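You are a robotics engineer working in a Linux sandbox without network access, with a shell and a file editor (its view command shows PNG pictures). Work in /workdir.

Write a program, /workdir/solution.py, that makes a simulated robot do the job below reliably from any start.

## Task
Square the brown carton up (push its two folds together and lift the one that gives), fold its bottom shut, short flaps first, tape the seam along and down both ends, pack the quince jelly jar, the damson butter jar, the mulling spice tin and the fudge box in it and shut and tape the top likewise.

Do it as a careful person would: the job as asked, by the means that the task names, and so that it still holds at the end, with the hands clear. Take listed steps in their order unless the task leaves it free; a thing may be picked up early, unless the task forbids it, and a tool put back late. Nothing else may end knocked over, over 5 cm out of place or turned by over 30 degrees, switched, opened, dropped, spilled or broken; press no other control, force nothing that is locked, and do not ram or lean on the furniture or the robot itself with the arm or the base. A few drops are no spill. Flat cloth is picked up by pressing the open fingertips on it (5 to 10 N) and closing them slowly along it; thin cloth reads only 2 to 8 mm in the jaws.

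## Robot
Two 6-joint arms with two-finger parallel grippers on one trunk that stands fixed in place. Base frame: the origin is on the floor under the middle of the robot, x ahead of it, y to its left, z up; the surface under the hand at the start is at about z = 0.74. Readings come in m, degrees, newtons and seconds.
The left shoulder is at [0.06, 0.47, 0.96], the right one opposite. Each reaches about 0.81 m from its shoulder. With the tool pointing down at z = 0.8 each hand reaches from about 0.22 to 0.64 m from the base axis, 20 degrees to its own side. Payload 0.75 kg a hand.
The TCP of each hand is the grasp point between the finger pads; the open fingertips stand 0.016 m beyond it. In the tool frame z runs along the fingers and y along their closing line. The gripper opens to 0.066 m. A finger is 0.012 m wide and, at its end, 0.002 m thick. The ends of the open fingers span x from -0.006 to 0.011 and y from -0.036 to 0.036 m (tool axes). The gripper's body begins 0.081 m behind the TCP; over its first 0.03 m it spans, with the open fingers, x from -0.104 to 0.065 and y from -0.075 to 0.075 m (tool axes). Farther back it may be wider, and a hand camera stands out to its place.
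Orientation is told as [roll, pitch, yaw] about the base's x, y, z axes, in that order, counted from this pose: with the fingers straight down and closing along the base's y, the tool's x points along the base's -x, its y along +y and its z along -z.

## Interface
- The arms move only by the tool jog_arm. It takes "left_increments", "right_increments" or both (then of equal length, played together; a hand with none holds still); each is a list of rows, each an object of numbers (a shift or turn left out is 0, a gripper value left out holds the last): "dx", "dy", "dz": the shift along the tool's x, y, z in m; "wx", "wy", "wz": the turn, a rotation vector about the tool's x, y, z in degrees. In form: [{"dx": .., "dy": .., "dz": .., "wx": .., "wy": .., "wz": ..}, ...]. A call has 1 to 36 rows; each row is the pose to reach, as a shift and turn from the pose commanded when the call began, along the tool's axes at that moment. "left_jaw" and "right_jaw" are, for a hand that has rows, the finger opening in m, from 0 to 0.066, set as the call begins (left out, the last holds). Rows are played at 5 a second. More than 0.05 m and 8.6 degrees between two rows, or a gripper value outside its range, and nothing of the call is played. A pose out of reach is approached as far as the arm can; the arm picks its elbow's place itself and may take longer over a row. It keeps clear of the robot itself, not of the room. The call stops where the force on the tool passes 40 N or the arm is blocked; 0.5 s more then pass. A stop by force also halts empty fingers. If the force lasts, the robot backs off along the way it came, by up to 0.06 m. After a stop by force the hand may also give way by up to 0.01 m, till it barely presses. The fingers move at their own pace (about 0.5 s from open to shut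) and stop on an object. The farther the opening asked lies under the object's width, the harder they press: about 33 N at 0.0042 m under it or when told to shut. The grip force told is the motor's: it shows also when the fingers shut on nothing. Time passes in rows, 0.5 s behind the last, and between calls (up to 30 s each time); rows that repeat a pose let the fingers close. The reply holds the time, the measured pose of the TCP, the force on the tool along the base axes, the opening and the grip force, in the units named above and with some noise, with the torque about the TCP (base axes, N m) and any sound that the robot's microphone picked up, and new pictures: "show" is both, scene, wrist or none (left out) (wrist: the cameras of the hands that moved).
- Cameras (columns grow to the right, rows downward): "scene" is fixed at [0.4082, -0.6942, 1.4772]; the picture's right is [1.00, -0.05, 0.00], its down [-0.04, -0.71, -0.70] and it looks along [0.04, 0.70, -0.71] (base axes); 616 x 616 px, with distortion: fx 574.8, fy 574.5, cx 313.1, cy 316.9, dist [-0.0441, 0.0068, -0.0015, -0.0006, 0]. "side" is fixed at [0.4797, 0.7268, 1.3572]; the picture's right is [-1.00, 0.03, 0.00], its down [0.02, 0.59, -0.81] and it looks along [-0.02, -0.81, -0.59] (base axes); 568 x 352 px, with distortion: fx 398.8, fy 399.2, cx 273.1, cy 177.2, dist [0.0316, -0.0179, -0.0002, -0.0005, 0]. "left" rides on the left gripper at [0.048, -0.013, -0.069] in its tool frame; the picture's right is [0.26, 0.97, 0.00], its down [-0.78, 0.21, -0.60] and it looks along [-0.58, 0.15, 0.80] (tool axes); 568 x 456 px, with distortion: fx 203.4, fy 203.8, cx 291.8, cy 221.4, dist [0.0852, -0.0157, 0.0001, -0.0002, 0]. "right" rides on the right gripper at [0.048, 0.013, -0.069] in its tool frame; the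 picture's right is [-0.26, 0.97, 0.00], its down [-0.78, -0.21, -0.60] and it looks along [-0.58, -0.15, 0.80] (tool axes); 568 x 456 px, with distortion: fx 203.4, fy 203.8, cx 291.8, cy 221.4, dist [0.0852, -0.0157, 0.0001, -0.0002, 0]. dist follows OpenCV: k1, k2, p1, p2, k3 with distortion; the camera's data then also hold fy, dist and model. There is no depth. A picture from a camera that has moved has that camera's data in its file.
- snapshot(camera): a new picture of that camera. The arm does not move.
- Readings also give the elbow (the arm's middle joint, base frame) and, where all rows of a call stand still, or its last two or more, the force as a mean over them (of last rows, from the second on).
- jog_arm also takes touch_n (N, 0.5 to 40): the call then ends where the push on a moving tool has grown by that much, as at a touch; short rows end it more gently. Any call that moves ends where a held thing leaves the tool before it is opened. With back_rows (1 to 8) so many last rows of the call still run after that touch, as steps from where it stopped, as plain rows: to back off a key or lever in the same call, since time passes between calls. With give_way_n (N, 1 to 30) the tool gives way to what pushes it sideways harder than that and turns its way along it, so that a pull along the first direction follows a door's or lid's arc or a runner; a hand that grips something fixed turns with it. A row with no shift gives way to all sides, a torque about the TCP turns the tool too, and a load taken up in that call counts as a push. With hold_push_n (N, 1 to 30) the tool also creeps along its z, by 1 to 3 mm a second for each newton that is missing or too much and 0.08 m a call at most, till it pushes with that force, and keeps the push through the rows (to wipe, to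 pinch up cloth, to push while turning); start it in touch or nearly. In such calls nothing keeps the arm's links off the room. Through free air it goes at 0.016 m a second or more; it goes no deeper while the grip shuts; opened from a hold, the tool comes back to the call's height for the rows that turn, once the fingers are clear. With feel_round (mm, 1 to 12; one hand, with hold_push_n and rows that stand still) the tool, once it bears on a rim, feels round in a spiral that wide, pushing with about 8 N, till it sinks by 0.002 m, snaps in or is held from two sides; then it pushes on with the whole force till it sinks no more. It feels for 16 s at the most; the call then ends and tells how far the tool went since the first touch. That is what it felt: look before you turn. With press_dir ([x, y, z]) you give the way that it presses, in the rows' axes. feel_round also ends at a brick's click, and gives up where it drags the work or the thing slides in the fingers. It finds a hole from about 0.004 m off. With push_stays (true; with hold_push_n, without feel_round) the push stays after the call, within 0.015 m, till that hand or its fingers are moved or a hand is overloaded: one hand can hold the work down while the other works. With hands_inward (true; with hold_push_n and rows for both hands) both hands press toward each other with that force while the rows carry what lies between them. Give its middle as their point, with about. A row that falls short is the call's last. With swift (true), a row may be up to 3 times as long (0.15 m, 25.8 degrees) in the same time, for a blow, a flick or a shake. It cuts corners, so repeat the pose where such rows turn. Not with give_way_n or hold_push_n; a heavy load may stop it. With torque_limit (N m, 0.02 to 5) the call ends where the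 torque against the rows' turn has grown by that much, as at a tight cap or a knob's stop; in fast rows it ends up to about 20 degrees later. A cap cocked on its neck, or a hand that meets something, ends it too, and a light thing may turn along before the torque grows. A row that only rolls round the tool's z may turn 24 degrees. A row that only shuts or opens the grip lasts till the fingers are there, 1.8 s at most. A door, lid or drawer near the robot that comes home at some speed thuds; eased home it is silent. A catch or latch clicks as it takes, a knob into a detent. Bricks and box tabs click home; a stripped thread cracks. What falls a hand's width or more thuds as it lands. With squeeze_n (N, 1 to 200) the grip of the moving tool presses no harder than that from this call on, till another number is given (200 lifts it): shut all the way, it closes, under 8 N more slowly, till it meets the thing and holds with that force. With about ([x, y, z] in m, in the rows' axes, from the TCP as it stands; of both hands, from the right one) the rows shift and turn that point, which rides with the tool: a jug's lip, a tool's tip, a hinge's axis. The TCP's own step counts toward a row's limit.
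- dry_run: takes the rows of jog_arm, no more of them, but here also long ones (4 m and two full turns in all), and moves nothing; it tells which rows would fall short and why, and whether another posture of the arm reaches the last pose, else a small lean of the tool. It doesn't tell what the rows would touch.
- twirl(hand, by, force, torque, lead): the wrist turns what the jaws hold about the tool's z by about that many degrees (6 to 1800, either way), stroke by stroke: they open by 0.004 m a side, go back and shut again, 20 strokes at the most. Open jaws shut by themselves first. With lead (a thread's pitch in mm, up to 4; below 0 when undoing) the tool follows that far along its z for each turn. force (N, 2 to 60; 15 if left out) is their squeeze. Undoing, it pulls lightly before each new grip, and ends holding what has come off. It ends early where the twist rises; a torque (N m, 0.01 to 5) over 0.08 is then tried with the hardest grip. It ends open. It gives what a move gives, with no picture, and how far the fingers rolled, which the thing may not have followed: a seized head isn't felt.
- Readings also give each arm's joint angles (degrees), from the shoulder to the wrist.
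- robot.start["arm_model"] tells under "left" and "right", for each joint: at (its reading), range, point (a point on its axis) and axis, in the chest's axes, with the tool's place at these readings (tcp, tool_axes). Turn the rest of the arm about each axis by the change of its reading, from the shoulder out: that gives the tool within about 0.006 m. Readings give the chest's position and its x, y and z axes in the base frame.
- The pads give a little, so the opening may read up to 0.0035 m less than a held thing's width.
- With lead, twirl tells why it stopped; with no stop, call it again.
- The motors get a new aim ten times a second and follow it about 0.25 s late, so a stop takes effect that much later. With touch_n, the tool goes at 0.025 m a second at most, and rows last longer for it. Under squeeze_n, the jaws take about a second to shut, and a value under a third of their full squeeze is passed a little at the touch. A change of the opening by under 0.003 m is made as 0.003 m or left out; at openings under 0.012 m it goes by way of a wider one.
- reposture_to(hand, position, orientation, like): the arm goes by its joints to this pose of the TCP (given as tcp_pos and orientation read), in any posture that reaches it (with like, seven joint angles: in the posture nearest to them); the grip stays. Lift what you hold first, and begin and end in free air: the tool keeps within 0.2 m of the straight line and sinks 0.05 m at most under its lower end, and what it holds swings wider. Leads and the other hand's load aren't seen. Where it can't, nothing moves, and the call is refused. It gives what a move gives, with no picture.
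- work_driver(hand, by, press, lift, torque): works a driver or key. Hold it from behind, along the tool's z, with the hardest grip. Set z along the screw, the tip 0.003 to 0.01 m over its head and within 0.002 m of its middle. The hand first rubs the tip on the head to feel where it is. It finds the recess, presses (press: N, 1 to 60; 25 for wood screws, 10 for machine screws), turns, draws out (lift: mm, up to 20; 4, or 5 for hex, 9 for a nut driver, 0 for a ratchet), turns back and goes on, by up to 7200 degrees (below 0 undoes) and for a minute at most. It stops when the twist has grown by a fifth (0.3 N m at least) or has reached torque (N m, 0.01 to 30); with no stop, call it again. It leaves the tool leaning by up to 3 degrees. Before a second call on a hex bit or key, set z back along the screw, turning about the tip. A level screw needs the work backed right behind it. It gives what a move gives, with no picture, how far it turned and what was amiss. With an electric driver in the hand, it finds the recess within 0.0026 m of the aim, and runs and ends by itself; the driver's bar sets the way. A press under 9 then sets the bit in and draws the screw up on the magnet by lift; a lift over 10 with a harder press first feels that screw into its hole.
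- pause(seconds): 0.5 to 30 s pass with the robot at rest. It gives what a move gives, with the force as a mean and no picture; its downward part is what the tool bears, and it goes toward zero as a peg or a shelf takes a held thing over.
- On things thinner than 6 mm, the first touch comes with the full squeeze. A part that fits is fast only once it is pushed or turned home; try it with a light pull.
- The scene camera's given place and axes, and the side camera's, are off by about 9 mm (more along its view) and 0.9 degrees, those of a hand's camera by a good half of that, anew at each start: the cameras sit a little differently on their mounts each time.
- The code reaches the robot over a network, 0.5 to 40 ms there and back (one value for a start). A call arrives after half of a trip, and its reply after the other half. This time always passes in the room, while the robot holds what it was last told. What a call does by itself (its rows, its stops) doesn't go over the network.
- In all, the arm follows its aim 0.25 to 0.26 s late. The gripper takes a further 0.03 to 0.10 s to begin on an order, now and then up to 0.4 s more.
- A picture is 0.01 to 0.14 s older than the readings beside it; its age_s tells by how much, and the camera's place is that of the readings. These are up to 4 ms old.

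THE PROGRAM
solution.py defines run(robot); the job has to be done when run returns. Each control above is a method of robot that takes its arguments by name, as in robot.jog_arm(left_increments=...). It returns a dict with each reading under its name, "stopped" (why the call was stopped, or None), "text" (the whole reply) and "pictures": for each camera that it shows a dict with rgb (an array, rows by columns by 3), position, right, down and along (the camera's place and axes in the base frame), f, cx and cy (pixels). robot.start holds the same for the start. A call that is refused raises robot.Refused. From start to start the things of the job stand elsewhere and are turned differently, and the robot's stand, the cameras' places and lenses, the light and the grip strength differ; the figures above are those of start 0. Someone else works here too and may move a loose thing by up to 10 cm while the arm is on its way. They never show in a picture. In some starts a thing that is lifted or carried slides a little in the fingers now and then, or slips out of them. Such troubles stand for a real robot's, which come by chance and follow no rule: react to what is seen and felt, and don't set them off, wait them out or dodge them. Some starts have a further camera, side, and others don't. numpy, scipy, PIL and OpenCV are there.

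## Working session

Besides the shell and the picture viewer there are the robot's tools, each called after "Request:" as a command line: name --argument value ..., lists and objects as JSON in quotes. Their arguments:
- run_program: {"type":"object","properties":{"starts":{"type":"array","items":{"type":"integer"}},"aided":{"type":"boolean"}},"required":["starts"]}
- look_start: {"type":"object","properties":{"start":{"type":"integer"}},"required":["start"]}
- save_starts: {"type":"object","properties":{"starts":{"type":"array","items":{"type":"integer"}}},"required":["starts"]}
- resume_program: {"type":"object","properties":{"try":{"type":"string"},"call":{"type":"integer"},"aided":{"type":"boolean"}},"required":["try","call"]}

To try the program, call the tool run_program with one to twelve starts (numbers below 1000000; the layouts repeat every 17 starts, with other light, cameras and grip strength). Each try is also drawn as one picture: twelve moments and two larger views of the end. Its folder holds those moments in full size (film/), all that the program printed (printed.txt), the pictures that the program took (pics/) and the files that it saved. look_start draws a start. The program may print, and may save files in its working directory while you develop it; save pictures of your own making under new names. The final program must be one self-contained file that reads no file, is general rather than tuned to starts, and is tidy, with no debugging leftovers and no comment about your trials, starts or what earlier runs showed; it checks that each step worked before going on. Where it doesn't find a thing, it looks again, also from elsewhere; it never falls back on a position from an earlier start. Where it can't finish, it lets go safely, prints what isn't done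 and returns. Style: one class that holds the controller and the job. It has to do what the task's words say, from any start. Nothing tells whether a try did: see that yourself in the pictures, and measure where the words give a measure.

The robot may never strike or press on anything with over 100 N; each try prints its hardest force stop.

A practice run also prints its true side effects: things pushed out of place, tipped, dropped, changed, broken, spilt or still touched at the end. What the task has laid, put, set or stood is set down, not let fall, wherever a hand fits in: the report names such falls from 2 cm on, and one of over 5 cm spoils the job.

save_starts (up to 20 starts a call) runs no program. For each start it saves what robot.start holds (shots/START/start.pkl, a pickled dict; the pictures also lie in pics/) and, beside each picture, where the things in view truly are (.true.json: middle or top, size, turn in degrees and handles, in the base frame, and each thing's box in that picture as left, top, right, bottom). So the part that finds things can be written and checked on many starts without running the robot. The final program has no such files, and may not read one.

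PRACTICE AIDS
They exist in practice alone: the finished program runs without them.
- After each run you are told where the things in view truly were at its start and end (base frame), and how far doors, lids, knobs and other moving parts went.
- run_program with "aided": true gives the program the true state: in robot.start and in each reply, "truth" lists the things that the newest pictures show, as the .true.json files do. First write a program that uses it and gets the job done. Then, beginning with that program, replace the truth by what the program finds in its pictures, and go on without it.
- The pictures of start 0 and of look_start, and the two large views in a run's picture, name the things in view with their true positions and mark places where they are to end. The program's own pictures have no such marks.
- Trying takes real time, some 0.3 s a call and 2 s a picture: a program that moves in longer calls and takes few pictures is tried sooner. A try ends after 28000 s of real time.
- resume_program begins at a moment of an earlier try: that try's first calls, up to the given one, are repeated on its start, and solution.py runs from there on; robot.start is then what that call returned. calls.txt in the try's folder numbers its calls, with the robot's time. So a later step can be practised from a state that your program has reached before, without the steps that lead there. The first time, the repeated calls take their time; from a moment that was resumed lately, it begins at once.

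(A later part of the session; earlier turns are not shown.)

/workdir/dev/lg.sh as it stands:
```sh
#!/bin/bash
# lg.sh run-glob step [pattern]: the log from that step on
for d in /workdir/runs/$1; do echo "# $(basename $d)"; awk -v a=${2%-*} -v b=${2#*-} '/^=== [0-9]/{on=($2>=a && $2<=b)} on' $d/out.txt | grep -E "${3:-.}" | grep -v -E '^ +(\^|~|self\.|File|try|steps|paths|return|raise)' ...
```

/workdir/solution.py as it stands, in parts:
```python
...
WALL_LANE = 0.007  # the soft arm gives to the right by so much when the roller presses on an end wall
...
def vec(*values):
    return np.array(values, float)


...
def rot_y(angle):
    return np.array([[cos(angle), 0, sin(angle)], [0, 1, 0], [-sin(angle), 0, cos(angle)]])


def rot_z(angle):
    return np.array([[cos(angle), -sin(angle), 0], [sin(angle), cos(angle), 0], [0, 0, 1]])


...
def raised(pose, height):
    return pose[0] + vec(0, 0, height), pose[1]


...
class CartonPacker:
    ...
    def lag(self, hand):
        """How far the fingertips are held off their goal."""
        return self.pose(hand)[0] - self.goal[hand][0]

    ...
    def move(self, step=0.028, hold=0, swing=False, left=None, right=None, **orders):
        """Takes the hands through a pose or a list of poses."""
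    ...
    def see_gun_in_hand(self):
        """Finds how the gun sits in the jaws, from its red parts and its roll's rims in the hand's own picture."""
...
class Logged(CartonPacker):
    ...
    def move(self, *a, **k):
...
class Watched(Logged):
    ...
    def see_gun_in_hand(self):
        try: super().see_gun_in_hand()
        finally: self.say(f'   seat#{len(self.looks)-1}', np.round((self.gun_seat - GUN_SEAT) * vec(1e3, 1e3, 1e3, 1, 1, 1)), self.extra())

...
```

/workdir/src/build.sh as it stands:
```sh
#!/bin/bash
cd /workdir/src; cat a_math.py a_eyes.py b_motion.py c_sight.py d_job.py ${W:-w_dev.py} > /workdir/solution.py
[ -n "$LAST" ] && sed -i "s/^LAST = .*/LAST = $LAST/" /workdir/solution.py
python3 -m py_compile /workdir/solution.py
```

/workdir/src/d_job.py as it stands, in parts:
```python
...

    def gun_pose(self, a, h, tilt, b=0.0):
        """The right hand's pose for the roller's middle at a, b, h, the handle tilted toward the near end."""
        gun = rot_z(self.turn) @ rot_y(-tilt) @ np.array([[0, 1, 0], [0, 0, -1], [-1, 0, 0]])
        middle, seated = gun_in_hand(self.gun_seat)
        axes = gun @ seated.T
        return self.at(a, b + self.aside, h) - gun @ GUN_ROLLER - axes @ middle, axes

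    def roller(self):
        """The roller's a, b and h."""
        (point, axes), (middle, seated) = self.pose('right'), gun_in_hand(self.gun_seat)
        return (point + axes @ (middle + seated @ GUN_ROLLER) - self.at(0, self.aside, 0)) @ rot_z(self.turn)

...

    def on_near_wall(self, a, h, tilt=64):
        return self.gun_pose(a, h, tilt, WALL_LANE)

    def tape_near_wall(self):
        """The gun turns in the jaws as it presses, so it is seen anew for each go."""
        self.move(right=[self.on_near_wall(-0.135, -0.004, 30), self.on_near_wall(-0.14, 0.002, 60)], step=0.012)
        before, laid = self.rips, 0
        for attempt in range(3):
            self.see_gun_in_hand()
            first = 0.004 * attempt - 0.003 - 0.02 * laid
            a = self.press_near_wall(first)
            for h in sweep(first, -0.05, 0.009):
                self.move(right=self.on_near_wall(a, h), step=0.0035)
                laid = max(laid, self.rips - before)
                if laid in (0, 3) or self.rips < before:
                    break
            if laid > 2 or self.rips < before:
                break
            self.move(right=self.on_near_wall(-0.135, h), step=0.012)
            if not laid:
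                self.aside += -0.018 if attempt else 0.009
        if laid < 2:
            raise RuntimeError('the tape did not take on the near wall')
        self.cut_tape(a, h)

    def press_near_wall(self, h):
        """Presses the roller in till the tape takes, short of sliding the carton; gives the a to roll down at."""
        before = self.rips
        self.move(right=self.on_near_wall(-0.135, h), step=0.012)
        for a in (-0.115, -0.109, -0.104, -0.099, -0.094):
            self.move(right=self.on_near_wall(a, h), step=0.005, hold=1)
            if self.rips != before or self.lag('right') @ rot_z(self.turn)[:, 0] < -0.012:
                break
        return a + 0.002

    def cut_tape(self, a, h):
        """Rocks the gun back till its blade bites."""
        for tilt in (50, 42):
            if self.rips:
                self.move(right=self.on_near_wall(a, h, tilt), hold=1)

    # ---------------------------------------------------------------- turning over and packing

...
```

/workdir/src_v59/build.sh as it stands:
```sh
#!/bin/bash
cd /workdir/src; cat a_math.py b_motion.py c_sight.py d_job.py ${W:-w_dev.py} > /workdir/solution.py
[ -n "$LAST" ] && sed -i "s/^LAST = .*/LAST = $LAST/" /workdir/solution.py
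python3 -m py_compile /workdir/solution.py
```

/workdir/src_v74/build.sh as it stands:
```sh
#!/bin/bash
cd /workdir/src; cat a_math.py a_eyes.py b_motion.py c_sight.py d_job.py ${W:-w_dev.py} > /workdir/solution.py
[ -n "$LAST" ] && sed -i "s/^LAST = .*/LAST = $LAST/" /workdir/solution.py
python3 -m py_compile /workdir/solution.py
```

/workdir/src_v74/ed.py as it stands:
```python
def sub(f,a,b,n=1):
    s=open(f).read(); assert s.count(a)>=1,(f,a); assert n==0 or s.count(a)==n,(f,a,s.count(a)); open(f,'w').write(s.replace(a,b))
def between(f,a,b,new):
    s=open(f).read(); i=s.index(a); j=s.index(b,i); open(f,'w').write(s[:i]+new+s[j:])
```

```bash
cd /workdir/dev; W=230 ./lg.sh "075_start402" 5 | tail -50; grep -n "=== " ../runs/074_start401/out.txt | cut -c1-80; cat nw3.py
```

```text
[156] tape_far_wall:1483(364,-115,866) A-22 t90 sk1 F90 L90 N90 R89 |r e=[9 -9 4] F=[15 2 -5] w=23 HEARD rip roller[130 -5 -28]/[-18 6 -3] l15 k3
[157] tape_far_wall:1483(364,-115,866) A-22 t90 sk1 F90 L90 N90 R89 |r e=[10 -10 2] F=[11 0 -8] w=23 roller[130 -5 -20]/[-18 6 -3] l16 k2
[158] tape_far_wall:1483(364,-115,866) A-22 t90 sk1 F90 L90 N90 R89 |r e=[10 -9 2] F=[10 -1 -10] w=23 HEARD rip roller[130 -5 -9]/[-18 5 -4] l18 k1
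[159] tape_far_wall:1485(364,-115,866) A-22 t90 sk1 F90 L90 N90 R89 |r e=[6 -8 10] F=[9 1 -3] w=23 HEARD rip roller[123 -1 9]/[-17 5 -4] l19 k1
[160] tape_seam:1493(364,-115,866) A-22 t90 sk1 F90 L90 N90 R89 |r e=[1 -2 19] F=[11 7 10] w=22 HEARD rip roller[60 0 15]/[-2 7 -1] l11 k2
 seat#1 [3. -0. 2. 1. 0. -1.] roller[60 0 15]/[-2 9 -2] l11 k2
[162] hold_beside_seam:1512(364,-115,866) A-22 t90 sk1 F90 L90 N90 R89 |l e=[-3 1 -5] F=[0 0 -8] w=66 roller[60 0 15]/[-2 9 -2] l11 k2
[163] hold_beside_seam:1513(364,-115,866) A-22 t90 sk1 F90 L90 N90 R89 |l e=[0 0 0] F=[1 -2 4] w=66 roller[59 -1 15]/[-1 9 -2] l11 k2
[164] hold_beside_seam:1515(364,-115,866) A-22 t90 sk1 F90 L90 N90 R89 |l e=[6 -8 36] F=[10 -9 21] w=40 roller[59 -1 15]/[-2 9 -2] l11 k2
[165] tape_seam:1499(364,-115,866) A-22 t90 sk1 F90 L90 N90 R89 |r e=[3 -3 21] F=[6 9 9] w=22 HEARD rip,rip,rip roller[-90 -3 16]/[-3 8 -4] l13 k0
[166] tape_seam:1502(364,-115,866) A-22 t90 sk1 F90 L90 N90 R89 |r e=[5 -2 19] F=[0 -9 6] w=22 roller[-99 -5 16]/[-1 13 -5] l16 k3
[167] tape_seam:1502(364,-115,866) A-22 t90 sk1 F90 L90 N90 R89 |r e=[5 -1 19] F=[0 -8 5] w=22 roller[-103 -7 16]/[-4 17 -5] l17 k3
[168] tape_seam:1502(364,-115,866) A-22 t90 sk1 F90 L90 N90 R89 |r e=[2 2 3] F=[2 -1 -1] w=22 roller[-124 -12 0]/[-2 16 -5] l14 k1
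[169] tape_near_wall:1523(364,-115,866) A-22 t90 sk1 F90 L90 N90 R89 |r e=[0 0 2] F=[6 -12 -6] w=22 roller[-142 -9 5]/[3 16 -1] l59 k-3
 seat#2 [4. -0. 1. 0. 1. -2.] roller[-141 -9 7]/[3 13 -4] l60 k-3
[171] press_near_wall:1546(364,-115,866) A-22 t90 sk1 F90 L90 N90 R89 |r e=[1 1 1] F=[0 3 1] w=22 roller[-140 -4 -1]/[5 11 -1] l62 k-3
[172] press_near_wall:1548(364,-115,866) A-22 t90 sk1 F90 L90 N90 R89 |r e=[0 1 2] F=[-8 16 -5] w=22 roller[-123 -2 -2]/[6 13 0] l62 k-2
[173] press_near_wall:1548(364,-115,866) A-22 t90 sk1 F90 L90 N90 R89 |r e=[-3 2 3] F=[-8 18 -6] w=22 roller[-123 -4 -6]/[9 15 3] l60 k-4
[174] press_near_wall:1548(364,-115,866) A-22 t90 sk1 F90 L90 N90 R89 |r e=[-5 3 3] F=[-8 17 -6] w=22 roller[-123 -8 -9]/[11 18 6] l59 k-5
[175] press_near_wall:1548(364,-115,866) A-22 t90 sk1 F90 L90 N90 R89 |r e=[-7 3 4] F=[-9 16 -6] w=22 roller[-123 -15 -11]/[15 25 8] l58 k-8
[176] press_near_wall:1548(364,-115,866) A-22 t90 sk1 F90 L90 N90 R89 |r e=[-6 2 3] F=[-9 14 -6] w=22 roller[-125 -21 -17]/[22 31 13] l55 k-12
[177] tape_near_wall:1530(364,-115,866) A-22 t90 sk1 F90 L90 N90 R89 |r e=[-5 3 3] F=[-10 17 -4] w=22 roller[-123 -25 -17]/[23 35 13] l55 k-13
[178] tape_near_wall:1536(364,-115,866) A-22 t90 sk1 F90 L90 N90 R89 |r e=[2 0 -1] F=[6 -14 -6] w=22 roller[-157 -28 -17]/[23 35 13] l56 k-13
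 seat#3 [0. 0. -1. -0. 14. 6.] roller[-157 -28 -17]/[0 -12 -1] l56 k-13
[180] press_near_wall:1546(364,-115,866) A-22 t90 sk1 F90 L90 N90 R89 |r e=[1 1 3] F=[-6 16 -7] w=22 roller[-136 20 3]/[1 -11 1] l62 k1
[181] press_near_wall:1548(364,-115,866) A-22 t90 sk1 F90 L90 N90 R89 |r e=[-4 1 5] F=[-8 15 -6] w=22 roller[-122 21 3]/[1 -12 1] l62 k1
[182] press_near_wall:1548(364,-115,866) A-22 t90 sk1 F90 L90 N90 R89 |r e=[-8 2 7] F=[-11 16 -3] w=22 roller[-122 21 3]/[2 -10 2] l61 k0
[183] press_near_wall:1548(364,-115,866) A-22 t90 sk1 F90 L90 N90 R89 |r e=[-11 4 10] F=[-12 16 -4] w=22 roller[-120 22 5]/[2 -7 2] l61 k0
[184] press_near_wall:1548(364,-115,866) A-22 t90 sk1 F90 L90 N90 R89 |r e=[-14 5 12] F=[-14 17 -2] w=23 roller[-120 20 4]/[3 -4 4] l60 k-1
[185] tape_near_wall:1530(364,-115,866) A-22 t90 sk1 F90 L90 N90 R89 |r e=[-15 5 13] F=[-14 17 -1] w=23 roller[-120 20 5]/[4 -3 4] l60 k-1
[186] tape_near_wall:1536(364,-115,866) A-22 t90 sk1 F90 L90 N90 R89 |r e=[0 1 0] F=[6 -13 -5] w=23 HEARD rip roller[-139 11 -2]/[4 -3 3] l61 k-3
 seat#4 [1. -1. -4. 1. 19. 7.] roller[-139 11 -2]/[4 4 3] l61 k-3
[188] press_near_wall:1546(364,-115,866) A-22 t90 sk1 F90 L90 N90 R89 |r e=[-1 1 4] F=[-5 14 -6] w=23 roller[-139 5 6]/[3 4 2] l62 k2
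[189] press_near_wall:1548(364,-115,866) A-22 t90 sk1 F90 L90 N90 R89 |r e=[-1 1 5] F=[-7 15 -7] w=23 roller[-120 6 7]/[3 4 2] l61 k2
[190] press_near_wall:1548(364,-115,866) A-22 t90 sk1 F90 L90 N90 R89 |r e=[-4 2 8] F=[-10 13 -4] w=23 HEARD rip roller[-117 7 9]/[4 4 3] l61 k3
[191] tape_near_wall:1530(364,-115,866) A-22 t90 sk1 F90 L90 N90 R89 |r e=[-6 2 9] F=[-9 13 -4] w=23 roller[-118 7 9]/[4 4 3] l61 k2
[192] tape_near_wall:1530(364,-115,866) A-22 t90 sk1 F90 L90 N90 R89 |r e=[-8 6 11] F=[-6 6 7] w=22 roller[-116 7 9]/[1 11 0] l63 k1
[193] tape_near_wall:1530(364,-115,866) A-22 t90 sk1 F90 L90 N90 R89 |r e=[-11 8 13] F=[-8 8 10] w=22 roller[-117 8 9]/[0 13 -4] l65 k1
[194] tape_near_wall:1530(364,-115,866) A-22 t90 sk1 F90 L90 N90 R89 |r e=[-14 9 16] F=[-10 10 10] w=22 roller[-116 6 9]/[-4 17 -9] l67 k1
[195] tape_near_wall:1530(367,-119,866) A-20 t90 sk2 F90 L90 N90 R89 |r e=[-14 9 14] F=[-8 8 9] w=22 roller[-113 -9 8]/[-7 32 -18] l70 k-4
[196] tape_near_wall:1530(368,-120,866) A-20 t90 sk2 F90 L90 N90 R89 |r e=[-15 10 16] F=[-10 10 11] w=22 roller[-112 -12 9]/[-8 36 -21] l72 k-3
[197] tape_near_wall:1530(368,-120,866) A-20 t90 sk1 F90 L90 N90 R89 |r e=[-17 11 18] F=[-11 11 12] w=22 roller[-109 -13 10]/[-10 39 -25] l74 k-4
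[198] tape_near_wall:1530(370,-123,866) A-20 t90 sk1 F90 L90 N90 R89 |r e=[-17 12 19] F=[-11 12 13] w=22 roller[-108 -14 9]/[-10 42 -28] l76 k-4
[199] tape_near_wall:1536(370,-124,866) A-20 t90 sk1 F90 L90 N90 R89 |r e=[0 0 0] F=[6 -12 -2] w=22 roller[-128 -24 -30]/[-6 32 -19] l69 k-5
[200] cut_tape:1557(370,-124,866) A-20 t90 sk1 F90 L90 N90 R89 |r e=[-8 3 5] F=[-7 15 -6] w=22 roller[-114 -20 -40]/[-6 30 -10] l50 k-3
[201] cut_tape:1557(370,-124,866) A-20 t90 sk1 F90 L90 N90 R89 |r e=[-8 3 4] F=[-7 16 -5] w=22 HEARD snap roller[-113 -19 -40]/[-7 29 -9] l42 k-1
[202] lift_gun:1463(370,-124,866) A-20 t90 sk1 F90 L90 N90 R89 |r e=[1 0 0] F=[2 0 -13] w=22 roller[-154 -26 -26]/[-5 27 -8] l39 k-1
[203] lift_gun:1464(371,-122,866) A-20 t90 sk1 F90 L90 N90 R89 |l e=[2 0 -3] F=[1 -1 -7] w=40 |r e=[1 2 -2] F=[-7 1 -16] w=22 roller[-10 -196 82]/[-11 28 -3] l16 k1
 see#5 ag[45 62 58 0] 0.4s [366 -122] A-20 sk1 fl[90 92 90 91] ERR[-5 -1 0 0][0 1 0 2]
=== END 242.3
1:=== 0 find the things call=0 t=0.0 W=0
8:=== 1 square the carton up call=13 t=12.4 W=35
46:=== 2 stand it bottom up call=59 t=70.6 W=155
67:=== 3 fold the bottom shut call=88 t=113.3 W=216
97:=== 4 fetch the tape gun call=138 t=164.5 W=309
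107:=== 5 tape the seam call=149 t=188.0 W=349
143:=== 6 put the gun back call=188 t=246.2 W=453
149:=== 7 turn it over call=195 t=263.4 W=479
172:=== 8 spread the top flaps call=230 t=308.4 W=553
183:=== 9 pack the fudge box call=249 t=329.6 W=591
204:=== 10 pack the spice tin call=282 t=364.3 W=658
221:=== 11 pack the quince jar call=308 t=384.9 W=698
238:=== 12 pack the damson jar call=334 t=403.8 W=737
263:=== 13 slide the carton call=374 t=445.2 W=814
270:=== 14 fold the top shut call=386 t=457.2 W=836
297:=== 15 fetch the tape gun call=433 t=513.0 W=961
307:=== 16 tape the seam call=444 t=536.2 W=1012
389:=== 17 put the gun back call=531 t=654.0 W=1322
395:=== 18 finish call=538 t=670.5 W=1348
398:=== END 680.3
"nw3.py runs: seam and near wall in the TRUE carton's frame"
import glob,re,sys,pickle,numpy as np
sys.path.insert(0,'/workdir'); import solution as S
for d in sorted(sum([glob.glob(f'/workdir/runs/{p}') for p in sys.argv[1:]],[])):
    try: L=pickle.load(open(d+'/log.pkl','rb'))
    except Exception: continue
    rows=[]; seam=[]
    for l in L:
        at=l.get('at',[''])[0]
        if at in('tape_seam','tape_near_wall','press_near_wall','cut_tape') and 'truth' in l['L']:
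            T={t['name'].replace('brown carton ',''):t for t in l['L']['truth']}
            try: m,A,sk,fl=S.true_standing(T)
            except Exception: rows.append('?'); continue
            rim=T['brown carton']['foot_top_z'][1]-.001
            r=S.true_roller(T,m,A,rim,l['goal']['right'][1]@S.gun_in_hand(S.GUN_SEAT)[1])
            if r is None: rows.append('?'); continue
            s=''.join('R' if x=='rip' else '!' for line in l['L']['text'].splitlines() if line.startswith('heard') for x in re.findall(r'\b(rip|snap)\b',line))
            a,b,h=r[0]*1000
            if at=='tape_seam': seam.append(f'{b:.0f}{s}')
            elif a<-132: rows.append('|' if not rows or rows[-1]!='|' else '')
            else: rows.append(f"{b:.0f},{h:.0f}{s}"+('c' if at=='cut_tape' else ''))
            rows=[x for x in rows if x]
        elif at in ('lift_gun','drop_gun_grip','back_off') and (rows or seam):
            print(d[-3:],'top' if rim<.88 else 'bot',' '.join(seam[:3]),' '.join(rows)); rows=[]; seam=[]
```

```bash
cd /workdir/dev; python3 nw3.py "074_*" "075_*" 2>&1 | cut -c1-330
```

```text
400 bot -4RR 6RRR 9 | 8,-4 7,-10R 5,-10 5,-20R 5,-29 3,-36 6,-44R 3,-45c 1,-44!c
400 top 2RR 3RR 3R | 4,-1 4,-6R 3,-7 3,-18R 4,-25 5,-31 4,-39R 3,-39c 4,-38!c
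401 bot 0RR 14RRR 14 | 4,1 7,-7R 7,-8 9,-19R 9,-27 9,-34 7,-42R 5,-42c 5,-40!c
401 top 2R 3RRR -2 | -2,-5 -5,-12 -7,-16 -31,-18 -30,-21 -30,-21 | -32,-2 -31,-2 -29,-5 -29,-6 -28,-4 | -27,1 -26,0 -25,1 -25,-2 -24,-4 |
401 top 15R -9RRR -6 | -6,2 -7,-5R -8,-6 -7,-16R -8,-26 -9,-32 -8,-41R -11,-37c -11,-36!c
402 bot -5RR -6RRR -7 | -8,-3 -8,-7 -7,-12 -7,-15 -8,-20R -8,-22 -9,-32 -9,-41R -9,-47 -7,-56 -7,-65 -7,-72 | -19,-38 -19,-42 -15,-43 -16,-44 -15,-47 -16,-56 -15,-60 | -20,-37 -19,-39 -18,-40 -17,-41 -16,-41 -16,-51 -16,-59 | -20,-52c -19,-50!c
402 top -6R -14RRR -23 | -10,-2 -10,-3 -10,-8 -12,-13 -13,-16 -15,-18 | -18,1 -17,-0 -18,-0 -18,-6 -17,-6 | -18,6 -19,5 -18,6 -14,10 -16,9 -19,11 |
402 top 1R -12RRR -13 | -5,-2 -4,-7 -4,-12 -4,-16 -4,-20R -3,-20 -5,-31 -5,-38R -5,-48 -3,-54!R -5,-47!c
403 bot -2RR 1RRR -2 | -5,-10 -6,-13 -7,-20 -9,-22R -10,-25 -10,-35 -11,-42R -10,-52 -10,-58 -11,-65 -11,-74 | -9,-42 -6,-42 -6,-44 -7,-46 -8,-57 -7,-60 | -2,-35R -2,-36 -2,-34Rc -3,-35!c
403 top 11R 9RRR 12 | 2,-2 5,-10R 5,-10 7,-21R 8,-30 8,-38R 9,-33c 8,-32c
404 bot -4RR 1RRR 1 | 0,-12 -1,-16 -0,-20 -0,-23R 0,-27 0,-35 -1,-43R -1,-49 -2,-59 -2,-67 -3,-75 | 11,-42 6,-47 8,-48 8,-48 7,-61 4,-66 | 6,-38R 6,-39 -0,-40c 1,-41!c
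404 top -3RR 6RRR 6 | 9,-8 9,-14 10,-19 9,-22R 9,-22 9,-32 8,-41R 7,-49!R 1,-44!c
405 bot 4R 1RRR 3R | 1,-1 1,-5R 0,-7 0,-18R -0,-26 0,-34 -0,-42R -0,-38c -1,-38!c
405 top 5RR -9RRR -11 | 4,-1R 4,-2 3,-13 3,-21 3,-30 3,-36 3,-44 3,-54 | 7,-16 5,-20 7,-26 6,-30R 6,-29 2,-44R 0,-34!R!R!c
406 bot 4R 1RRR -1R | 4,-8 0,-15 -1,-20 -2,-25R -2,-27 -1,-34 0,-42R -1,-50 -1,-57 -1,-66 -2,-74 | 6,-43 4,-45 1,-51 2,-54 2,-57 3,-57 3,-65 2,-70 | 6,-37R 6,-37 4,-39c 4,-37!c
406 top 3RR -2RRR 1 | 3,-5 -1,-12 -5,-17 -6,-23 -8,-25R -8,-27 -9,-36 -11,-44R -11,-52!R -12,-44!c
407 bot -2RR 5RRR 7 | 5,-3 -1,-15 -1,-22 -1,-25 -3,-29R -4,-31 -4,-41R -2,-50 -3,-57 -4,-65 -4,-73 -3,-80 | 8,-35 7,-42 4,-48 6,-51 6,-53 5,-61 5,-66 | 8,-36R 8,-37 4,-41c 4,-40!c
407 top 1RR 3RR 2R | 1,-4 2,-11 3,-13 2,-18R 2,-18 1,-28 0,-37R 1,-45 -0,-55!R -2,-48!c
408 bot -3RR 0RRR 2 | -1,-9 -2,-15R -3,-14 -5,-28R -4,-37 -3,-43 -4,-51 -5,-58 -4,-67 | 7,-36 6,-44R 8,-44 4,-44c 4,-43!c
408 top -0RR 2RRR -4 | 5,-7R 5,-7 5,-19 4,-28 2,-35 2,-43 1,-52 0,-58 | 7,-20 4,-24 6,-27R 5,-28 1,-39R 1,-33!c
409 bot -5R 1RRR 2 | 5,-7 -0,-13 0,-14R 1,-17R 0,-28 -1,-35 0,-44R -2,-38c -3,-37!c
409 top 5RR -1RRR -1 | 5,-5 1,-9 -1,-14R -4,-14 -8,-23R -10,-33 -11,-42R -14,-35!c
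411 bot 0R 2RRR -1 | -2,-1 -5,-10 -6,-16 -5,-21 -6,-26R -7,-28 -8,-38R -8,-45 -10,-52 -7,-62 -7,-68 -8,-77 | 4,-43 2,-46 -1,-49 0,-52 -1,-53 -0,-62 -1,-67 | 1,-35R 1,-37 1,-37c -1,-37!c
411 top -1RRR 1RRR 3 | 2,-7 -1,-14 -4,-20 -5,-22 -7,-27R -7,-28 -10,-38R -10,-46 -11,-52!R -13,-46!c
402 bot -4R -6RRR -8 | -5,-2 -7,-6 -11,-9 -18,-11 -24,-17 -28,-17 | 18,3 18,3 19,5 17,4 17,5 | 3,7 4,9R 4,9 4,9 5,10 3,9 -6,8 -8,9 -9,10 -9,9 | -13,-40c -13,-40!c
```

```bash
cd /workdir/runs; for d in 074_* 072_* 073_*; do awk -v d=$d '/^=== [0-9]/{s=$2; n=0; done=0} /press_near_wall/{ if(!done){ match($0,/roller\[[^]]*\]\/\[[^]]*\] l[0-9-]+ k[0-9-]+/); r=substr($0,RSTART,RLENGTH); sub(/.* l/,"l",r); line=line" | "r; n++ } } /tape_near_wall/{ if(n>0 && !done){print d, s, line; done=1; line=""} }' $d/out.txt; done
```

```text
074_start400 5  | l64 k0 | l61 k0
074_start400 16  | l64 k0 | l62 k0
074_start401 5  | l66 k0 | l63 k1
074_start401 16  | l63 k2 | l62 k1 | l60 k0 | l58 k-2 | l57 k-17 | l55 k-16
074_start402 5  | l62 k-2 | l61 k-3 | l60 k-3 | l58 k-3 | l57 k-3 | l55 k-3
074_start402 16  | l60 k-1 | l61 k-1 | l61 k-2 | l59 k-2 | l57 k-3 | l56 k-3
074_start403 5  | l63 k3 | l60 k-1 | l58 k-2 | l56 k-4 | l55 k-5
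074_start403 16  | l64 k0 | l60 k1
074_start404 5  | l62 k1 | l60 k-1 | l58 k-1 | l56 k-2 | l55 k-2
074_start404 16  | l63 k2 | l61 k2 | l58 k2 | l57 k2 | l55 k2
074_start405 5  | l64 k0 | l62 k-1
074_start405 16  | l62 k0 | l61 k0
074_start406 5  | l63 k1 | l62 k0 | l59 k-2 | l57 k-3 | l55 k-3
074_start406 16  | l64 k0 | l61 k0 | l59 k-2 | l57 k-5 | l54 k-7 | l54 k-8
074_start407 5  | l64 k1 | l59 k-3 | l56 k-5 | l55 k-6 | l54 k-7
074_start407 16  | l63 k1 | l61 k1 | l59 k1 | l58 k1 | l56 k0
074_start408 5  | l64 k2 | l61 k-2 | l58 k-3
074_start408 16  | l62 k2 | l60 k2
074_start409 5  | l63 k1 | l62 k0 | l60 k-2 | l59 k-3
074_start409 16  | l63 k0 | l61 k0 | l60 k-2 | l58 k-4
074_start411 5  | l63 k2 | l60 k-1 | l58 k-1 | l56 k-2 | l54 k-4
074_start411 16  | l63 k1 | l60 k1 | l58 k-1 | l55 k-4 | l54 k-5 | l52 k-7
072_start210 5  | l64 k3 | l61 k1
072_start343 5  | l64 k2 | l61 k0
072_start347 5  | l64 k0 | l62 k-1 | l60 k-2
073_start210 16  | l62 k3 | l61 k3 | l59 k1 | l58 k0 | l56 k-2 | l54 k-2
```

```bash
cd /workdir/src; cat ed.py; cat > /tmp/e.py <<'EOF'
from ed import *
f='d_job.py'
sub(f,'''    def gun_pose(self, a, h, tilt, b=0.0):
        """The right hand's pose for the roller's middle at a, b, h, the handle tilted toward the near end."""
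        gun = rot_z(self.turn) @ rot_y(-tilt)''','''    def gun_pose(self, a, h, tilt, b=0.0, yaw=0):
        """The right hand's pose for the roller's middle at a, b, h, the handle tilted toward the near end."""
        gun = rot_z(self.turn + yaw) @ rot_y(-tilt)''')
between(f,'    def on_near_wall(self','    # ---------------------------------------------------------------- turning over','''    def on_near_wall(self, a, h, tilt=64):
        """The head points a little to the left, as it gives to the right when it presses."""
        return self.gun_pose(a, h, tilt, WALL_LANE, 4)

    def tape_near_wall(self):
        self.move(right=[self.on_near_wall(-0.135, -0.004, 30), self.on_near_wall(-0.14, 0.002, 60)], step=0.012)
        for self.aside in self.aside + vec(0, 0.01, -0.01, 0.016, -0.016):
            self.see_gun_in_hand()
            if self.press_near_wall() and self.roll_down_near_wall():
                return self.cut_tape()
            self.move(right=(self.goal['right'][0] - 0.035 * rot_z(self.turn)[:, 0], self.goal['right'][1]), step=0.012)
        raise RuntimeError('the tape did not take on the near wall')

    def press_near_wall(self):
        """Rolls down from the edge and presses in, short of sliding the carton; tells whether the tape took there."""
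        self.move(right=self.on_near_wall(-0.135, -0.01), step=0.012)
        self.move(right=self.on_near_wall(-0.115, -0.01), step=0.005, hold=1)
        before = self.rips
        for a in (-0.114, -0.108, -0.102, -0.096, -0.09):
            self.move(right=self.on_near_wall(a, -0.023), step=0.004, hold=1)
            if self.rips != before or self.lag('right') @ rot_z(self.turn)[:, 0] < -0.012:
                break
        return self.rips != before

    def roll_down_near_wall(self):
        """The gun turns in the jaws as it presses, so it is seen anew; tells whether the tape is on far enough."""
        self.see_gun_in_hand()
        before, h = self.rips, self.roller()[2]
        for _ in range(int(np.ceil((h + 0.047) / 0.007))):
            self.move(right=raised(self.goal['right'], -0.007), step=0.0035)
            if self.rips != before and self.roller()[2] < -0.033:
                break
        return h < -0.026 or self.rips != before

    def cut_tape(self):
        """Rocks the gun back till its blade bites."""
        a, _, h = self.roller()
        for tilt in (47, 40, 34):
            if self.rips:
                self.move(right=self.on_near_wall(a + 0.012, h, tilt), hold=1)

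''')
EOF
PYTHONPATH=. python3 /tmp/e.py && LAST=5 bash build.sh && grep -n "def on_near_wall" -A5 ../solution.py | head; grep -n "=== 1[67]\|=== 5" ../runs/074_start40[1-8]/out.txt | cut -c1-90
```

```text
def sub(f,a,b,n=1):
    s=open(f).read(); assert s.count(a)>=1,(f,a); assert n==0 or s.count(a)==n,(f,a,s.count(a)); open(f,'w').write(s.replace(a,b))
def between(f,a,b,new):
    s=open(f).read(); i=s.index(a); j=s.index(b,i); open(f,'w').write(s[:i]+new+s[j:])
1518:    def on_near_wall(self, a, h, tilt=64):
1519-        """The head points a little to the left, as it gives to the right when it presses."""
1520-        return self.gun_pose(a, h, tilt, WALL_LANE, 4)
1521-
1522-    def tape_near_wall(self):
1523-        self.move(right=[self.on_near_wall(-0.135, -0.004, 30), self.on_near_wall(-0.14, 0.002, 60)], step=0.012)
../runs/074_start401/out.txt:107:=== 5 tape the seam call=149 t=188.0 W=349
../runs/074_start401/out.txt:307:=== 16 tape the seam call=444 t=536.2 W=1012
../runs/074_start401/out.txt:389:=== 17 put the gun back call=531 t=654.0 W=1322
../runs/074_start402/out.txt:107:=== 5 tape the seam call=148 t=169.2 W=285
../runs/074_start402/out.txt:362:=== 16 tape the seam call=491 t=563.5 W=1066
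../runs/074_start402/out.txt:445:=== 17 put the gun back call=578 t=676.6 W=1346
../runs/074_start403/out.txt:108:=== 5 tape the seam call=150 t=186.7 W=340
../runs/074_start403/out.txt:333:=== 16 tape the seam call=476 t=569.7 W=1084
../runs/074_start403/out.txt:366:=== 17 put the gun back call=512 t=624.3 W=1221
../runs/074_start404/out.txt:108:=== 5 tape the seam call=150 t=187.1 W=346
../runs/074_start404/out.txt:329:=== 16 tape the seam call=466 t=570.1 W=1081
../runs/074_start404/out.txt:363:=== 17 put the gun back call=503 t=625.3 W=1224
../runs/074_start405/out.txt:131:=== 5 tape the seam call=183 t=218.6 W=378
../runs/074_start405/out.txt:329:=== 16 tape the seam call=470 t=560.4 W=1038
../runs/074_start405/out.txt:371:=== 17 put the gun back call=515 t=623.9 W=1197
../runs/074_start406/out.txt:108:=== 5 tape the seam call=149 t=169.9 W=300
../runs/074_start406/out.txt:316:=== 16 tape the seam call=439 t=494.1 W=933
../runs/074_start406/out.txt:351:=== 17 put the gun back call=476 t=546.2 W=1075
../runs/074_start407/out.txt:110:=== 5 tape the seam call=152 t=187.5 W=349
../runs/074_start407/out.txt:329:=== 16 tape the seam call=466 t=556.9 W=1078
../runs/074_start407/out.txt:399:=== 17 put the gun back call=543 t=659.9 W=1349
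../runs/074_start408/out.txt:108:=== 5 tape the seam call=150 t=187.1 W=317
../runs/074_start408/out.txt:304:=== 16 tape the seam call=432 t=525.8 W=977
../runs/074_start408/out.txt:345:=== 17 put the gun back call=476 t=589.5 W=1134
```

```bash
cd /workdir/src; cat > /tmp/e.py <<'EOF'
from ed import *
f='d_job.py'
sub(f,'''        for _ in range(int(np.ceil((h + 0.047) / 0.007))):
            self.move(right=raised(self.goal['right'], -0.007), step=0.0035)
            if self.rips != before and self.roller()[2] < -0.033:
                break
''','''        self.move(right=raised(self.goal['right'], np.clip(-0.046 - h, -0.04, 0)), step=0.0035)
''')
EOF
PYTHONPATH=. python3 /tmp/e.py && bash build.sh && sed -n 1,60p fake2.py | head -80; timeout 500 python3 fake2.py 2>&1 | tail -20
```

```text
"offline reach and clearance check of solution.py with an ideal robot"
import sys,os,json,pickle,importlib.util,numpy as np
sys.path.insert(0,'/workdir/dev'); import geo
from scipy.spatial import cKDTree
sp=importlib.util.spec_from_file_location('sol','/workdir/solution.py'); S=importlib.util.module_from_spec(sp); sp.loader.exec_module(S)
from scipy.spatial.transform import Rotation as Rot
np.set_printoptions(precision=3,suppress=True,linewidth=200)
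GUN={0:(.543,-.572,-13),1:(.472,-.578,21),4:(.427,-.459,17)}
try: GUN.update({int(k):v for k,v in json.load(open('/workdir/src/guns.json')).items()})
except FileNotFoundError: pass
class Fake:
    def __init__(s,k):
        s.start=pickle.load(open(f'/workdir/shots/{k}/start.pkl','rb'))
    def snapshot(s,camera): return {'pictures':{camera:{}}}
class Job(getattr(S,"Exp",S.Watched)):
    def setup(s,k):
        s.k=k; s.warn={}; T={}
        for c in ('scene','side','left','right'):
            try:
                for t in json.load(open(f'/workdir/shots/{k}/pics/000_{c}.true.json'))['things']: T[t['name']]=t
            except FileNotFoundError: pass
        s.T0=T; s.w={h:.066 for h in S.HANDS}; s.t=0; s.cx=T['brown carton']['centre'][0]; s.opened=False
    def flag(s,what,v):
        f=sys._getframe(1)
        while f.f_code.co_name in ('move','carry','drag','grip','feel','commands','flag','plan','<dictcomp>'): f=f.f_back
        key=(s.first,f.f_code.co_name,f.f_lineno,what); s.warn[key]=min(s.warn.get(key,1e9),round(v))
    def pose(s,h):
        if not hasattr(s,'goal'): return s.read_pose(h)
        return (s.goal[h][0]+[0,.012,0],s.goal[h][1]) if h=='right' and s.first==1 and s.goal[h][0][2]>.8 else s.goal[h]
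    def lag(s,h): return np.array([0,0,-.01*(s.first in (5,16) and (S.rot_z(-s.turn)@(s.goal[h][0]-s.at(0,0,0)))[0]<-.16)])
    def read_joints(s,h): return s.joints[h] if hasattr(s,'joints') else super().read_joints(h)
    def width(s,h): return {2:.003,3:.003,8:.003,14:.003,4:.022,15:.022}.get(s.first,.052)
    def feel(s,steps,tries):
        n=1
        s.move(**{h:(s.goal[h][0]+(2 if s.first==1 else 4)*d,s.goal[h][1]) for h,d in steps.items()}); s.t+=2.5; return True
    def squeeze(s,lag): s.t+=3; return -.01
    def call(s,control,**a):
        s.n+=1; s.log.append({})
        if control=='jog_arm':
            for h in S.HANDS:
                if h+'_jaw' in a: s.w[h]=a[h+'_jaw']
                if h+'_increments' in a:
                    r=np.array([[0]*6]+[list(x.values()) for x in a[h+'_increments']]); n=len(r)-1
                    assert np.linalg.norm(np.diff(r[:,:3],axis=0),axis=1).max()<.05,'row too long '+str(np.linalg.norm(np.diff(r[:,:3],axis=0),axis=1))+str(s.joints[h])
                    R=Rot.from_rotvec(r[:,3:],degrees=True); assert np.degrees((R[:-1].inv()*R[1:]).magnitude()).max()<8.6,'row turns too far'
            s.t+=n*.2+.55
            if s.first in (5,16) and 'right_increments' in a:
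                r=s.roller(); f=sys._getframe(1)
                while f.f_code.co_name=='move': f=f.f_back
                s.rips=0 if f.f_code.co_name=='lift_gun' else s.rips+(abs(r[0])<.107 and r[2]<.02 and (r[0]>0 or r[2]<-.04 or f.f_code.co_name=='press_near_wall' or -.025<r[2]<-.019))+3*(f.f_code.co_name=='tape_seam')
        if control=='reposture_to': s.t+=2.5
        s.reading['time']=round(s.t,1); return {}
    def reach(s,h,pose,near):
        q=S.inverse(h,pose,near)
        if q is None:
            import lib0
            raise RuntimeError(f'{h} {pose[0]} z{pose[1][:,2]} q={lib0.ik(h,pose[0]-.016*pose[1][:,2],pose[1],near)}')
        return q
    def commands(s,h,path):
        r=super().commands(h,path); Q=np.array([s.joints[h]]+[c[1] for c in r]); s.cur=getattr(s,'cur',{}); s.cur[h]=path
3 fold_left_flap 1301 left platform : 13 layouts, worst (1, 20)
3 fold_right_flap 1326 right fast joint : 17 layouts, worst (1, -24)
3 fold_short_flaps 1276 hands : 17 layouts, worst (0, 15)
3 hold_seam 1352 hands : 17 layouts, worst (0, 28)
7 roll_over 1617 right gun : 4:13
9 pick 1678 left platform : 6:9
9 take 601 left platform : 6:9
10 pick 1678 left leaflet : 15:6
10 pick 1678 left quince jar : 7 layouts, worst (11, 8)
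10 pick 1680 left leaflet : 15:14
10 take 601 left leaflet : 15:6
10 take 601 left quince jar : 7 layouts, worst (11, 8)
14 fold_left_flap 1301 hands : 17 layouts, worst (1, 18)
14 fold_right_flap 1326 right fast joint : 17 layouts, worst (0, -25)
14 fold_right_flap 1326 right platform : 17 layouts, worst (1, 14)
14 fold_right_flap 1330 right platform : 13 layouts, worst (1, 19)
14 fold_short_flaps 1265 left platform : 17 layouts, worst (0, 13)
14 fold_short_flaps 1276 hands : 17 layouts, worst (0, 15)
16 hold_beside_seam 1513 hands : 0:29 2:29 7:29 14:29
16 lift_gun 1464 left fast joint : 17 layouts, worst (0, -21)
```

Request:
run_program --starts '[410,402,401,405,412,413,414,415,416,417,418,419]' --aided true

```text
start 410: the program ran to its end; ended at 544 s after 442 calls; force stops 2, the hardest at 40 N; side effects: none; picture: runs/076_start410/film.png
truly, at the start (base frame, m): brown carton middle [0.47, -0.19, 0.742], turned -90.0 degrees; quince jelly jar middle [0.487, 0.152, 0.784], turned 154.0 degrees; brown carton inside top [0.425, -0.19, 0.818], turned -90.0 degrees; damson butter jar middle [0.41, 0.199, 0.784], turned 154.0 degrees; mulling spice tin middle [0.54, 0.237, 0.773], turned 140.0 degrees; fudge box middle [0.463, 0.284, 0.766], turned 151.0 degrees; preserves board middle [0.475, 0.218, 0.744], turned 148.0 degrees; brown carton left bottom flap middle [0.385, -0.155, 0.748], turned to 0.0 degrees (shut 90.0, open 0.0); brown carton front bottom flap middle [0.381, -0.19, 0.742], turned to 0.0 degrees (shut 90.0, open 0.0); brown carton left wall middle [0.47, -0.155, 0.748], turned to 2.0 degrees (shut 90.0, open 0.0); brown carton back bottom flap middle [0.381, -0.34, 0.751], turned to 0.0 degrees (shut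 90.0, open 0.0); brown carton right bottom flap middle [0.385, -0.375, 0.744], turned to -0.0 degrees (shut 90.0, open 0.0); brown carton left top flap middle [0.555, -0.155, 0.748], turned to 0.0 degrees (shut 90.0, open 0.0); brown carton back wall middle [0.47, -0.34, 0.751], turned to 178.0 degrees (shut 90.0, open 0.0); brown carton front top flap middle [0.559, -0.19, 0.742], turned to 0.0 degrees (shut 90.0, open 0.0)
truly, at the end (base frame, m): brown carton middle [0.437, -0.114, 0.761], turned 165.0 degrees; quince jelly jar middle [0.365, 0.029, 0.776], turned 155.0 degrees; brown carton inside top [0.455, -0.046, 0.815], turned 165.0 degrees; damson butter jar middle [0.408, 0.201, 0.784], turned 154.0 degrees; mulling spice tin middle [0.437, -0.08, 0.777], turned 6.0 degrees; fudge box middle [0.502, -0.089, 0.788], turned 165.0 degrees; brown carton back top flap middle [0.436, -0.114, 0.958], turned to -48.9 degrees (shut 90.0, open 0.0); brown carton right top flap middle [0.316, -0.133, 0.864], turned to -0.0 degrees (shut 90.0, open 0.0); brown carton back wall middle [0.451, -0.057, 0.903], turned to 90.4 degrees (shut 90.0, open 0.0); preserves board middle [0.475, 0.218, 0.744], turned 148.0 degrees; brown carton left top flap middle [0.532, -0.19, 0.864], turned to 0.0 degrees (shut 90.0, open 0.0); brown carton right wall middle [0.336, -0.057, 0.832], turned to 89.6 degrees (shut 90.0, open 0.0); brown carton front top flap middle [0.417, -0.191, 0.761], turned to -52.8 degrees (shut 90.0, open 0.0); brown carton back bottom flap middle [0.46, -0.026, 0.848], turned to 90.1 degrees (shut 90.0, open 0.0); brown carton right bottom flap middle [0.384, -0.025, 0.814], turned to 89.8 degrees (shut 90.0, open 0.0); brown carton left wall middle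 [0.552, -0.114, 0.832], turned to 89.6 degrees (shut 90.0, open 0.0)
truly, parts that move: brown carton left bottom flap turns from 90 (shut) to 0 (open) degrees: 0 at the start, 0 to 105.5 on the way, 89.8 at the end; brown carton front bottom flap turns from 90 (shut) to 0 (open) degrees: 0 at the start, -5.6 to 90.3 on the way, 88.6 at the end; brown carton left wall turns from 90 (shut) to 0 (open) degrees: 2 at the start, 2 to 135 on the way, 89.6 at the end; brown carton back bottom flap turns from 90 (shut) to 0 (open) degrees: 0 at the start, -0.9 to 90.3 on the way, 90.1 at the end; brown carton right bottom flap turns from 90 (shut) to 0 (open) degrees: -0 at the start, -0 to 107.9 on the way, 89.8 at the end; brown carton left top flap turns from 90 (shut) to 0 (open) degrees: 0 at the start, 0 to 0 on the way, 0 at the end; brown carton back wall turns from 90 (shut) to 0 (open) degrees: 178 at the start, 45 to 178 on the way, 90.4 at the end; brown carton front top flap turns from 90 (shut) to 0 (open) degrees: 0 at the start, -112.5 to 5.3 on the way, -52.8 at the end
Trying again, as the tape did not take on the far wall
Trying again, as the carton is not to be seen
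Trying again, as the right arm was blocked
Trying again, as the right arm was blocked
Trying again, as the carton is not to be seen

start 402: the program ran to its end; ended at 548 s after 459 calls; force stops 0; side effects: none; picture: runs/076_start402/film.png
truly, at the start (base frame, m): brown carton middle [0.42, -0.04, 0.742], turned -90.0 degrees; quince jelly jar middle [0.421, 0.304, 0.784], turned 176.0 degrees; brown carton inside top [0.375, -0.04, 0.818], turned -90.0 degrees; damson butter jar middle [0.333, 0.32, 0.784], turned 176.0 degrees; mulling spice tin middle [0.439, 0.402, 0.773], turned 162.0 degrees; fudge box middle [0.351, 0.418, 0.766], turned 173.0 degrees; brown carton left bottom flap middle [0.335, -0.005, 0.748], turned to 0.0 degrees (shut 90.0, open 0.0); preserves board middle [0.386, 0.361, 0.744], turned 170.0 degrees; brown carton front bottom flap middle [0.331, -0.04, 0.742], turned to 0.0 degrees (shut 90.0, open 0.0); brown carton left wall middle [0.42, -0.005, 0.748], turned to 2.0 degrees (shut 90.0, open 0.0); brown carton back bottom flap middle [0.331, -0.19, 0.751], turned to 0.0 degrees (shut 90.0, open 0.0); brown carton back wall middle [0.42, -0.19, 0.751], turned to 178.0 degrees (shut 90.0, open 0.0); brown carton left top flap middle [0.505, -0.005, 0.748], turned to 0.0 degrees (shut 90.0, open 0.0); brown carton front top flap middle [0.509, -0.04, 0.742], turned to 0.0 degrees (shut 90.0, open 0.0); brown carton right bottom flap middle [0.335, -0.225, 0.744], turned to -0.0 degrees (shut 90.0, open 0.0); brown carton right wall middle [0.42, -0.225, 0.744], turned to 2.0 degrees (shut 90.0, open 0.0)
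truly, at the end (base frame, m): brown carton middle [0.347, -0.219, 0.792], turned 148.0 degrees; brown carton right top flap middle [0.324, -0.115, 0.839], turned to 90.0 degrees (shut 90.0, open 0.0); brown carton front top flap middle [0.367, -0.187, 0.843], turned to 89.6 degrees (shut 90.0, open 0.0); brown carton back top flap middle [0.407, -0.121, 0.843], turned to 90.3 degrees (shut 90.0, open 0.0); brown carton right wall middle [0.292, -0.095, 0.792], turned to 89.9 degrees (shut 90.0, open 0.0); brown carton left top flap middle [0.45, -0.192, 0.839], turned to 90.0 degrees (shut 90.0, open 0.0); brown carton back wall middle [0.427, -0.088, 0.792], turned to 90.1 degrees (shut 90.0, open 0.0); brown carton left wall middle [0.482, -0.212, 0.792], turned to 89.9 degrees (shut 90.0, open 0.0); brown carton front bottom flap middle [0.367, -0.187, 0.742], turned to 90.0 degrees (shut 90.0, open 0.0); red tape gun middle [0.459, -0.384, 0.769], turned -6.0 degrees; brown carton back bottom flap middle [0.407, -0.121, 0.742], turned to 90.0 degrees (shut 90.0, open 0.0)
truly, parts that move: brown carton left bottom flap turns from 90 (shut) to 0 (open) degrees: 0 at the start, 0 to 104.6 on the way, 89.7 at the end; brown carton front bottom flap turns from 90 (shut) to 0 (open) degrees: 0 at the start, -5.2 to 90.3 on the way, 90 at the end; brown carton left wall turns from 90 (shut) to 0 (open) degrees: 2 at the start, 2 to 135 on the way, 89.9 at the end; brown carton back bottom flap turns from 90 (shut) to 0 (open) degrees: 0 at the start, -1.5 to 90.3 on the way, 90 at the end; brown carton back wall turns from 90 (shut) to 0 (open) degrees: 178 at the start, 45 to 178 on the way, 90.1 at the end; brown carton left top flap turns from 90 (shut) to 0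 (open) degrees: 0 at the start, -1.9 to 101.8 on the way, 90 at the end; brown carton front top flap turns from 90 (shut) to 0 (open) degrees: 0 at the start, -114.3 to 90.3 on the way, 89.6 at the end; brown carton right bottom flap turns from 90 (shut) to 0 (open) degrees: -0 at the start, -0 to 107 on the way, 89.7 at the end

start 401: the program ran to its end; ended at 417 s after 365 calls; force stops 0; side effects: quince jar was dropped, not set down; quince jelly jar was let fall 16 cm into its place; picture: runs/076_start401/film.png
truly, at the start (base frame, m): brown carton middle [0.37, -0.24, 0.742], turned -90.0 degrees; quince jelly jar middle [0.421, 0.183, 0.784], turned -115.0 degrees; brown carton inside top [0.325, -0.24, 0.818], turned -90.0 degrees; damson butter jar middle [0.375, 0.106, 0.784], turned -115.0 degrees; mulling spice tin middle [0.335, 0.234, 0.773], turned -129.0 degrees; fudge box middle [0.289, 0.157, 0.766], turned -118.0 degrees; preserves board middle [0.355, 0.17, 0.744], turned -121.0 degrees; brown carton left bottom flap middle [0.285, -0.205, 0.748], turned to 0.0 degrees (shut 90.0, open 0.0); brown carton left wall middle [0.37, -0.205, 0.748], turned to 2.0 degrees (shut 90.0, open 0.0); brown carton front bottom flap middle [0.281, -0.24, 0.742], turned to 0.0 degrees (shut 90.0, open 0.0); brown carton left top flap middle [0.455, -0.205, 0.748], turned to 0.0 degrees (shut 90.0, open 0.0); brown carton front top flap middle [0.459, -0.24, 0.742], turned to 0.0 degrees (shut 90.0, open 0.0); brown carton back bottom flap middle [0.281, -0.39, 0.751], turned to 0.0 degrees (shut 90.0, open 0.0); brown carton back wall middle [0.37, -0.39, 0.751], turned to 178.0 degrees (shut 90.0, open 0.0); brown carton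 right bottom flap middle [0.285, -0.425, 0.744], turned to -0.0 degrees (shut 90.0, open 0.0); brown carton back top flap middle [0.459, -0.39, 0.751], turned to 0.0 degrees (shut 90.0, open 0.0)
truly, at the end (base frame, m): brown carton middle [0.344, -0.144, 0.793], turned -177.0 degrees; quince jelly jar middle [0.352, -0.035, 0.77], turned 164.0 degrees; damson butter jar middle [0.375, 0.106, 0.784], turned -115.0 degrees; mulling spice tin middle [0.342, -0.116, 0.769], turned -137.0 degrees; fudge box middle [0.409, -0.081, 0.766], turned -176.0 degrees; brown carton front top flap middle [0.346, -0.175, 0.866], turned to -53.6 degrees (shut 90.0, open 0.0); brown carton back top flap middle [0.336, 0.04, 0.866], turned to -52.5 degrees (shut 90.0, open 0.0); preserves board middle [0.355, 0.17, 0.744], turned -121.0 degrees; brown carton right top flap middle [0.229, -0.073, 0.878], turned to -0.0 degrees (shut 90.0, open 0.0); brown carton left top flap middle [0.453, -0.061, 0.878], turned to 0.0 degrees (shut 90.0, open 0.0); brown carton back wall middle [0.338, 0.009, 0.792], turned to 89.6 degrees (shut 90.0, open 0.0); brown carton right wall middle [0.229, -0.073, 0.793], turned to 90.4 degrees (shut 90.0, open 0.0); brown carton front bottom flap middle [0.342, -0.106, 0.742], turned to 89.8 degrees (shut 90.0, open 0.0); brown carton left wall middle [0.453, -0.062, 0.793], turned to 90.4 degrees (shut 90.0, open 0.0); brown carton right bottom flap middle [0.267, -0.072, 0.746], turned to 89.7 degrees (shut 90.0, open 0.0); brown carton back bottom flap middle [0.34, -0.029, 0.742], turned to 89.8 degrees (shut 90.0, open 0.0)
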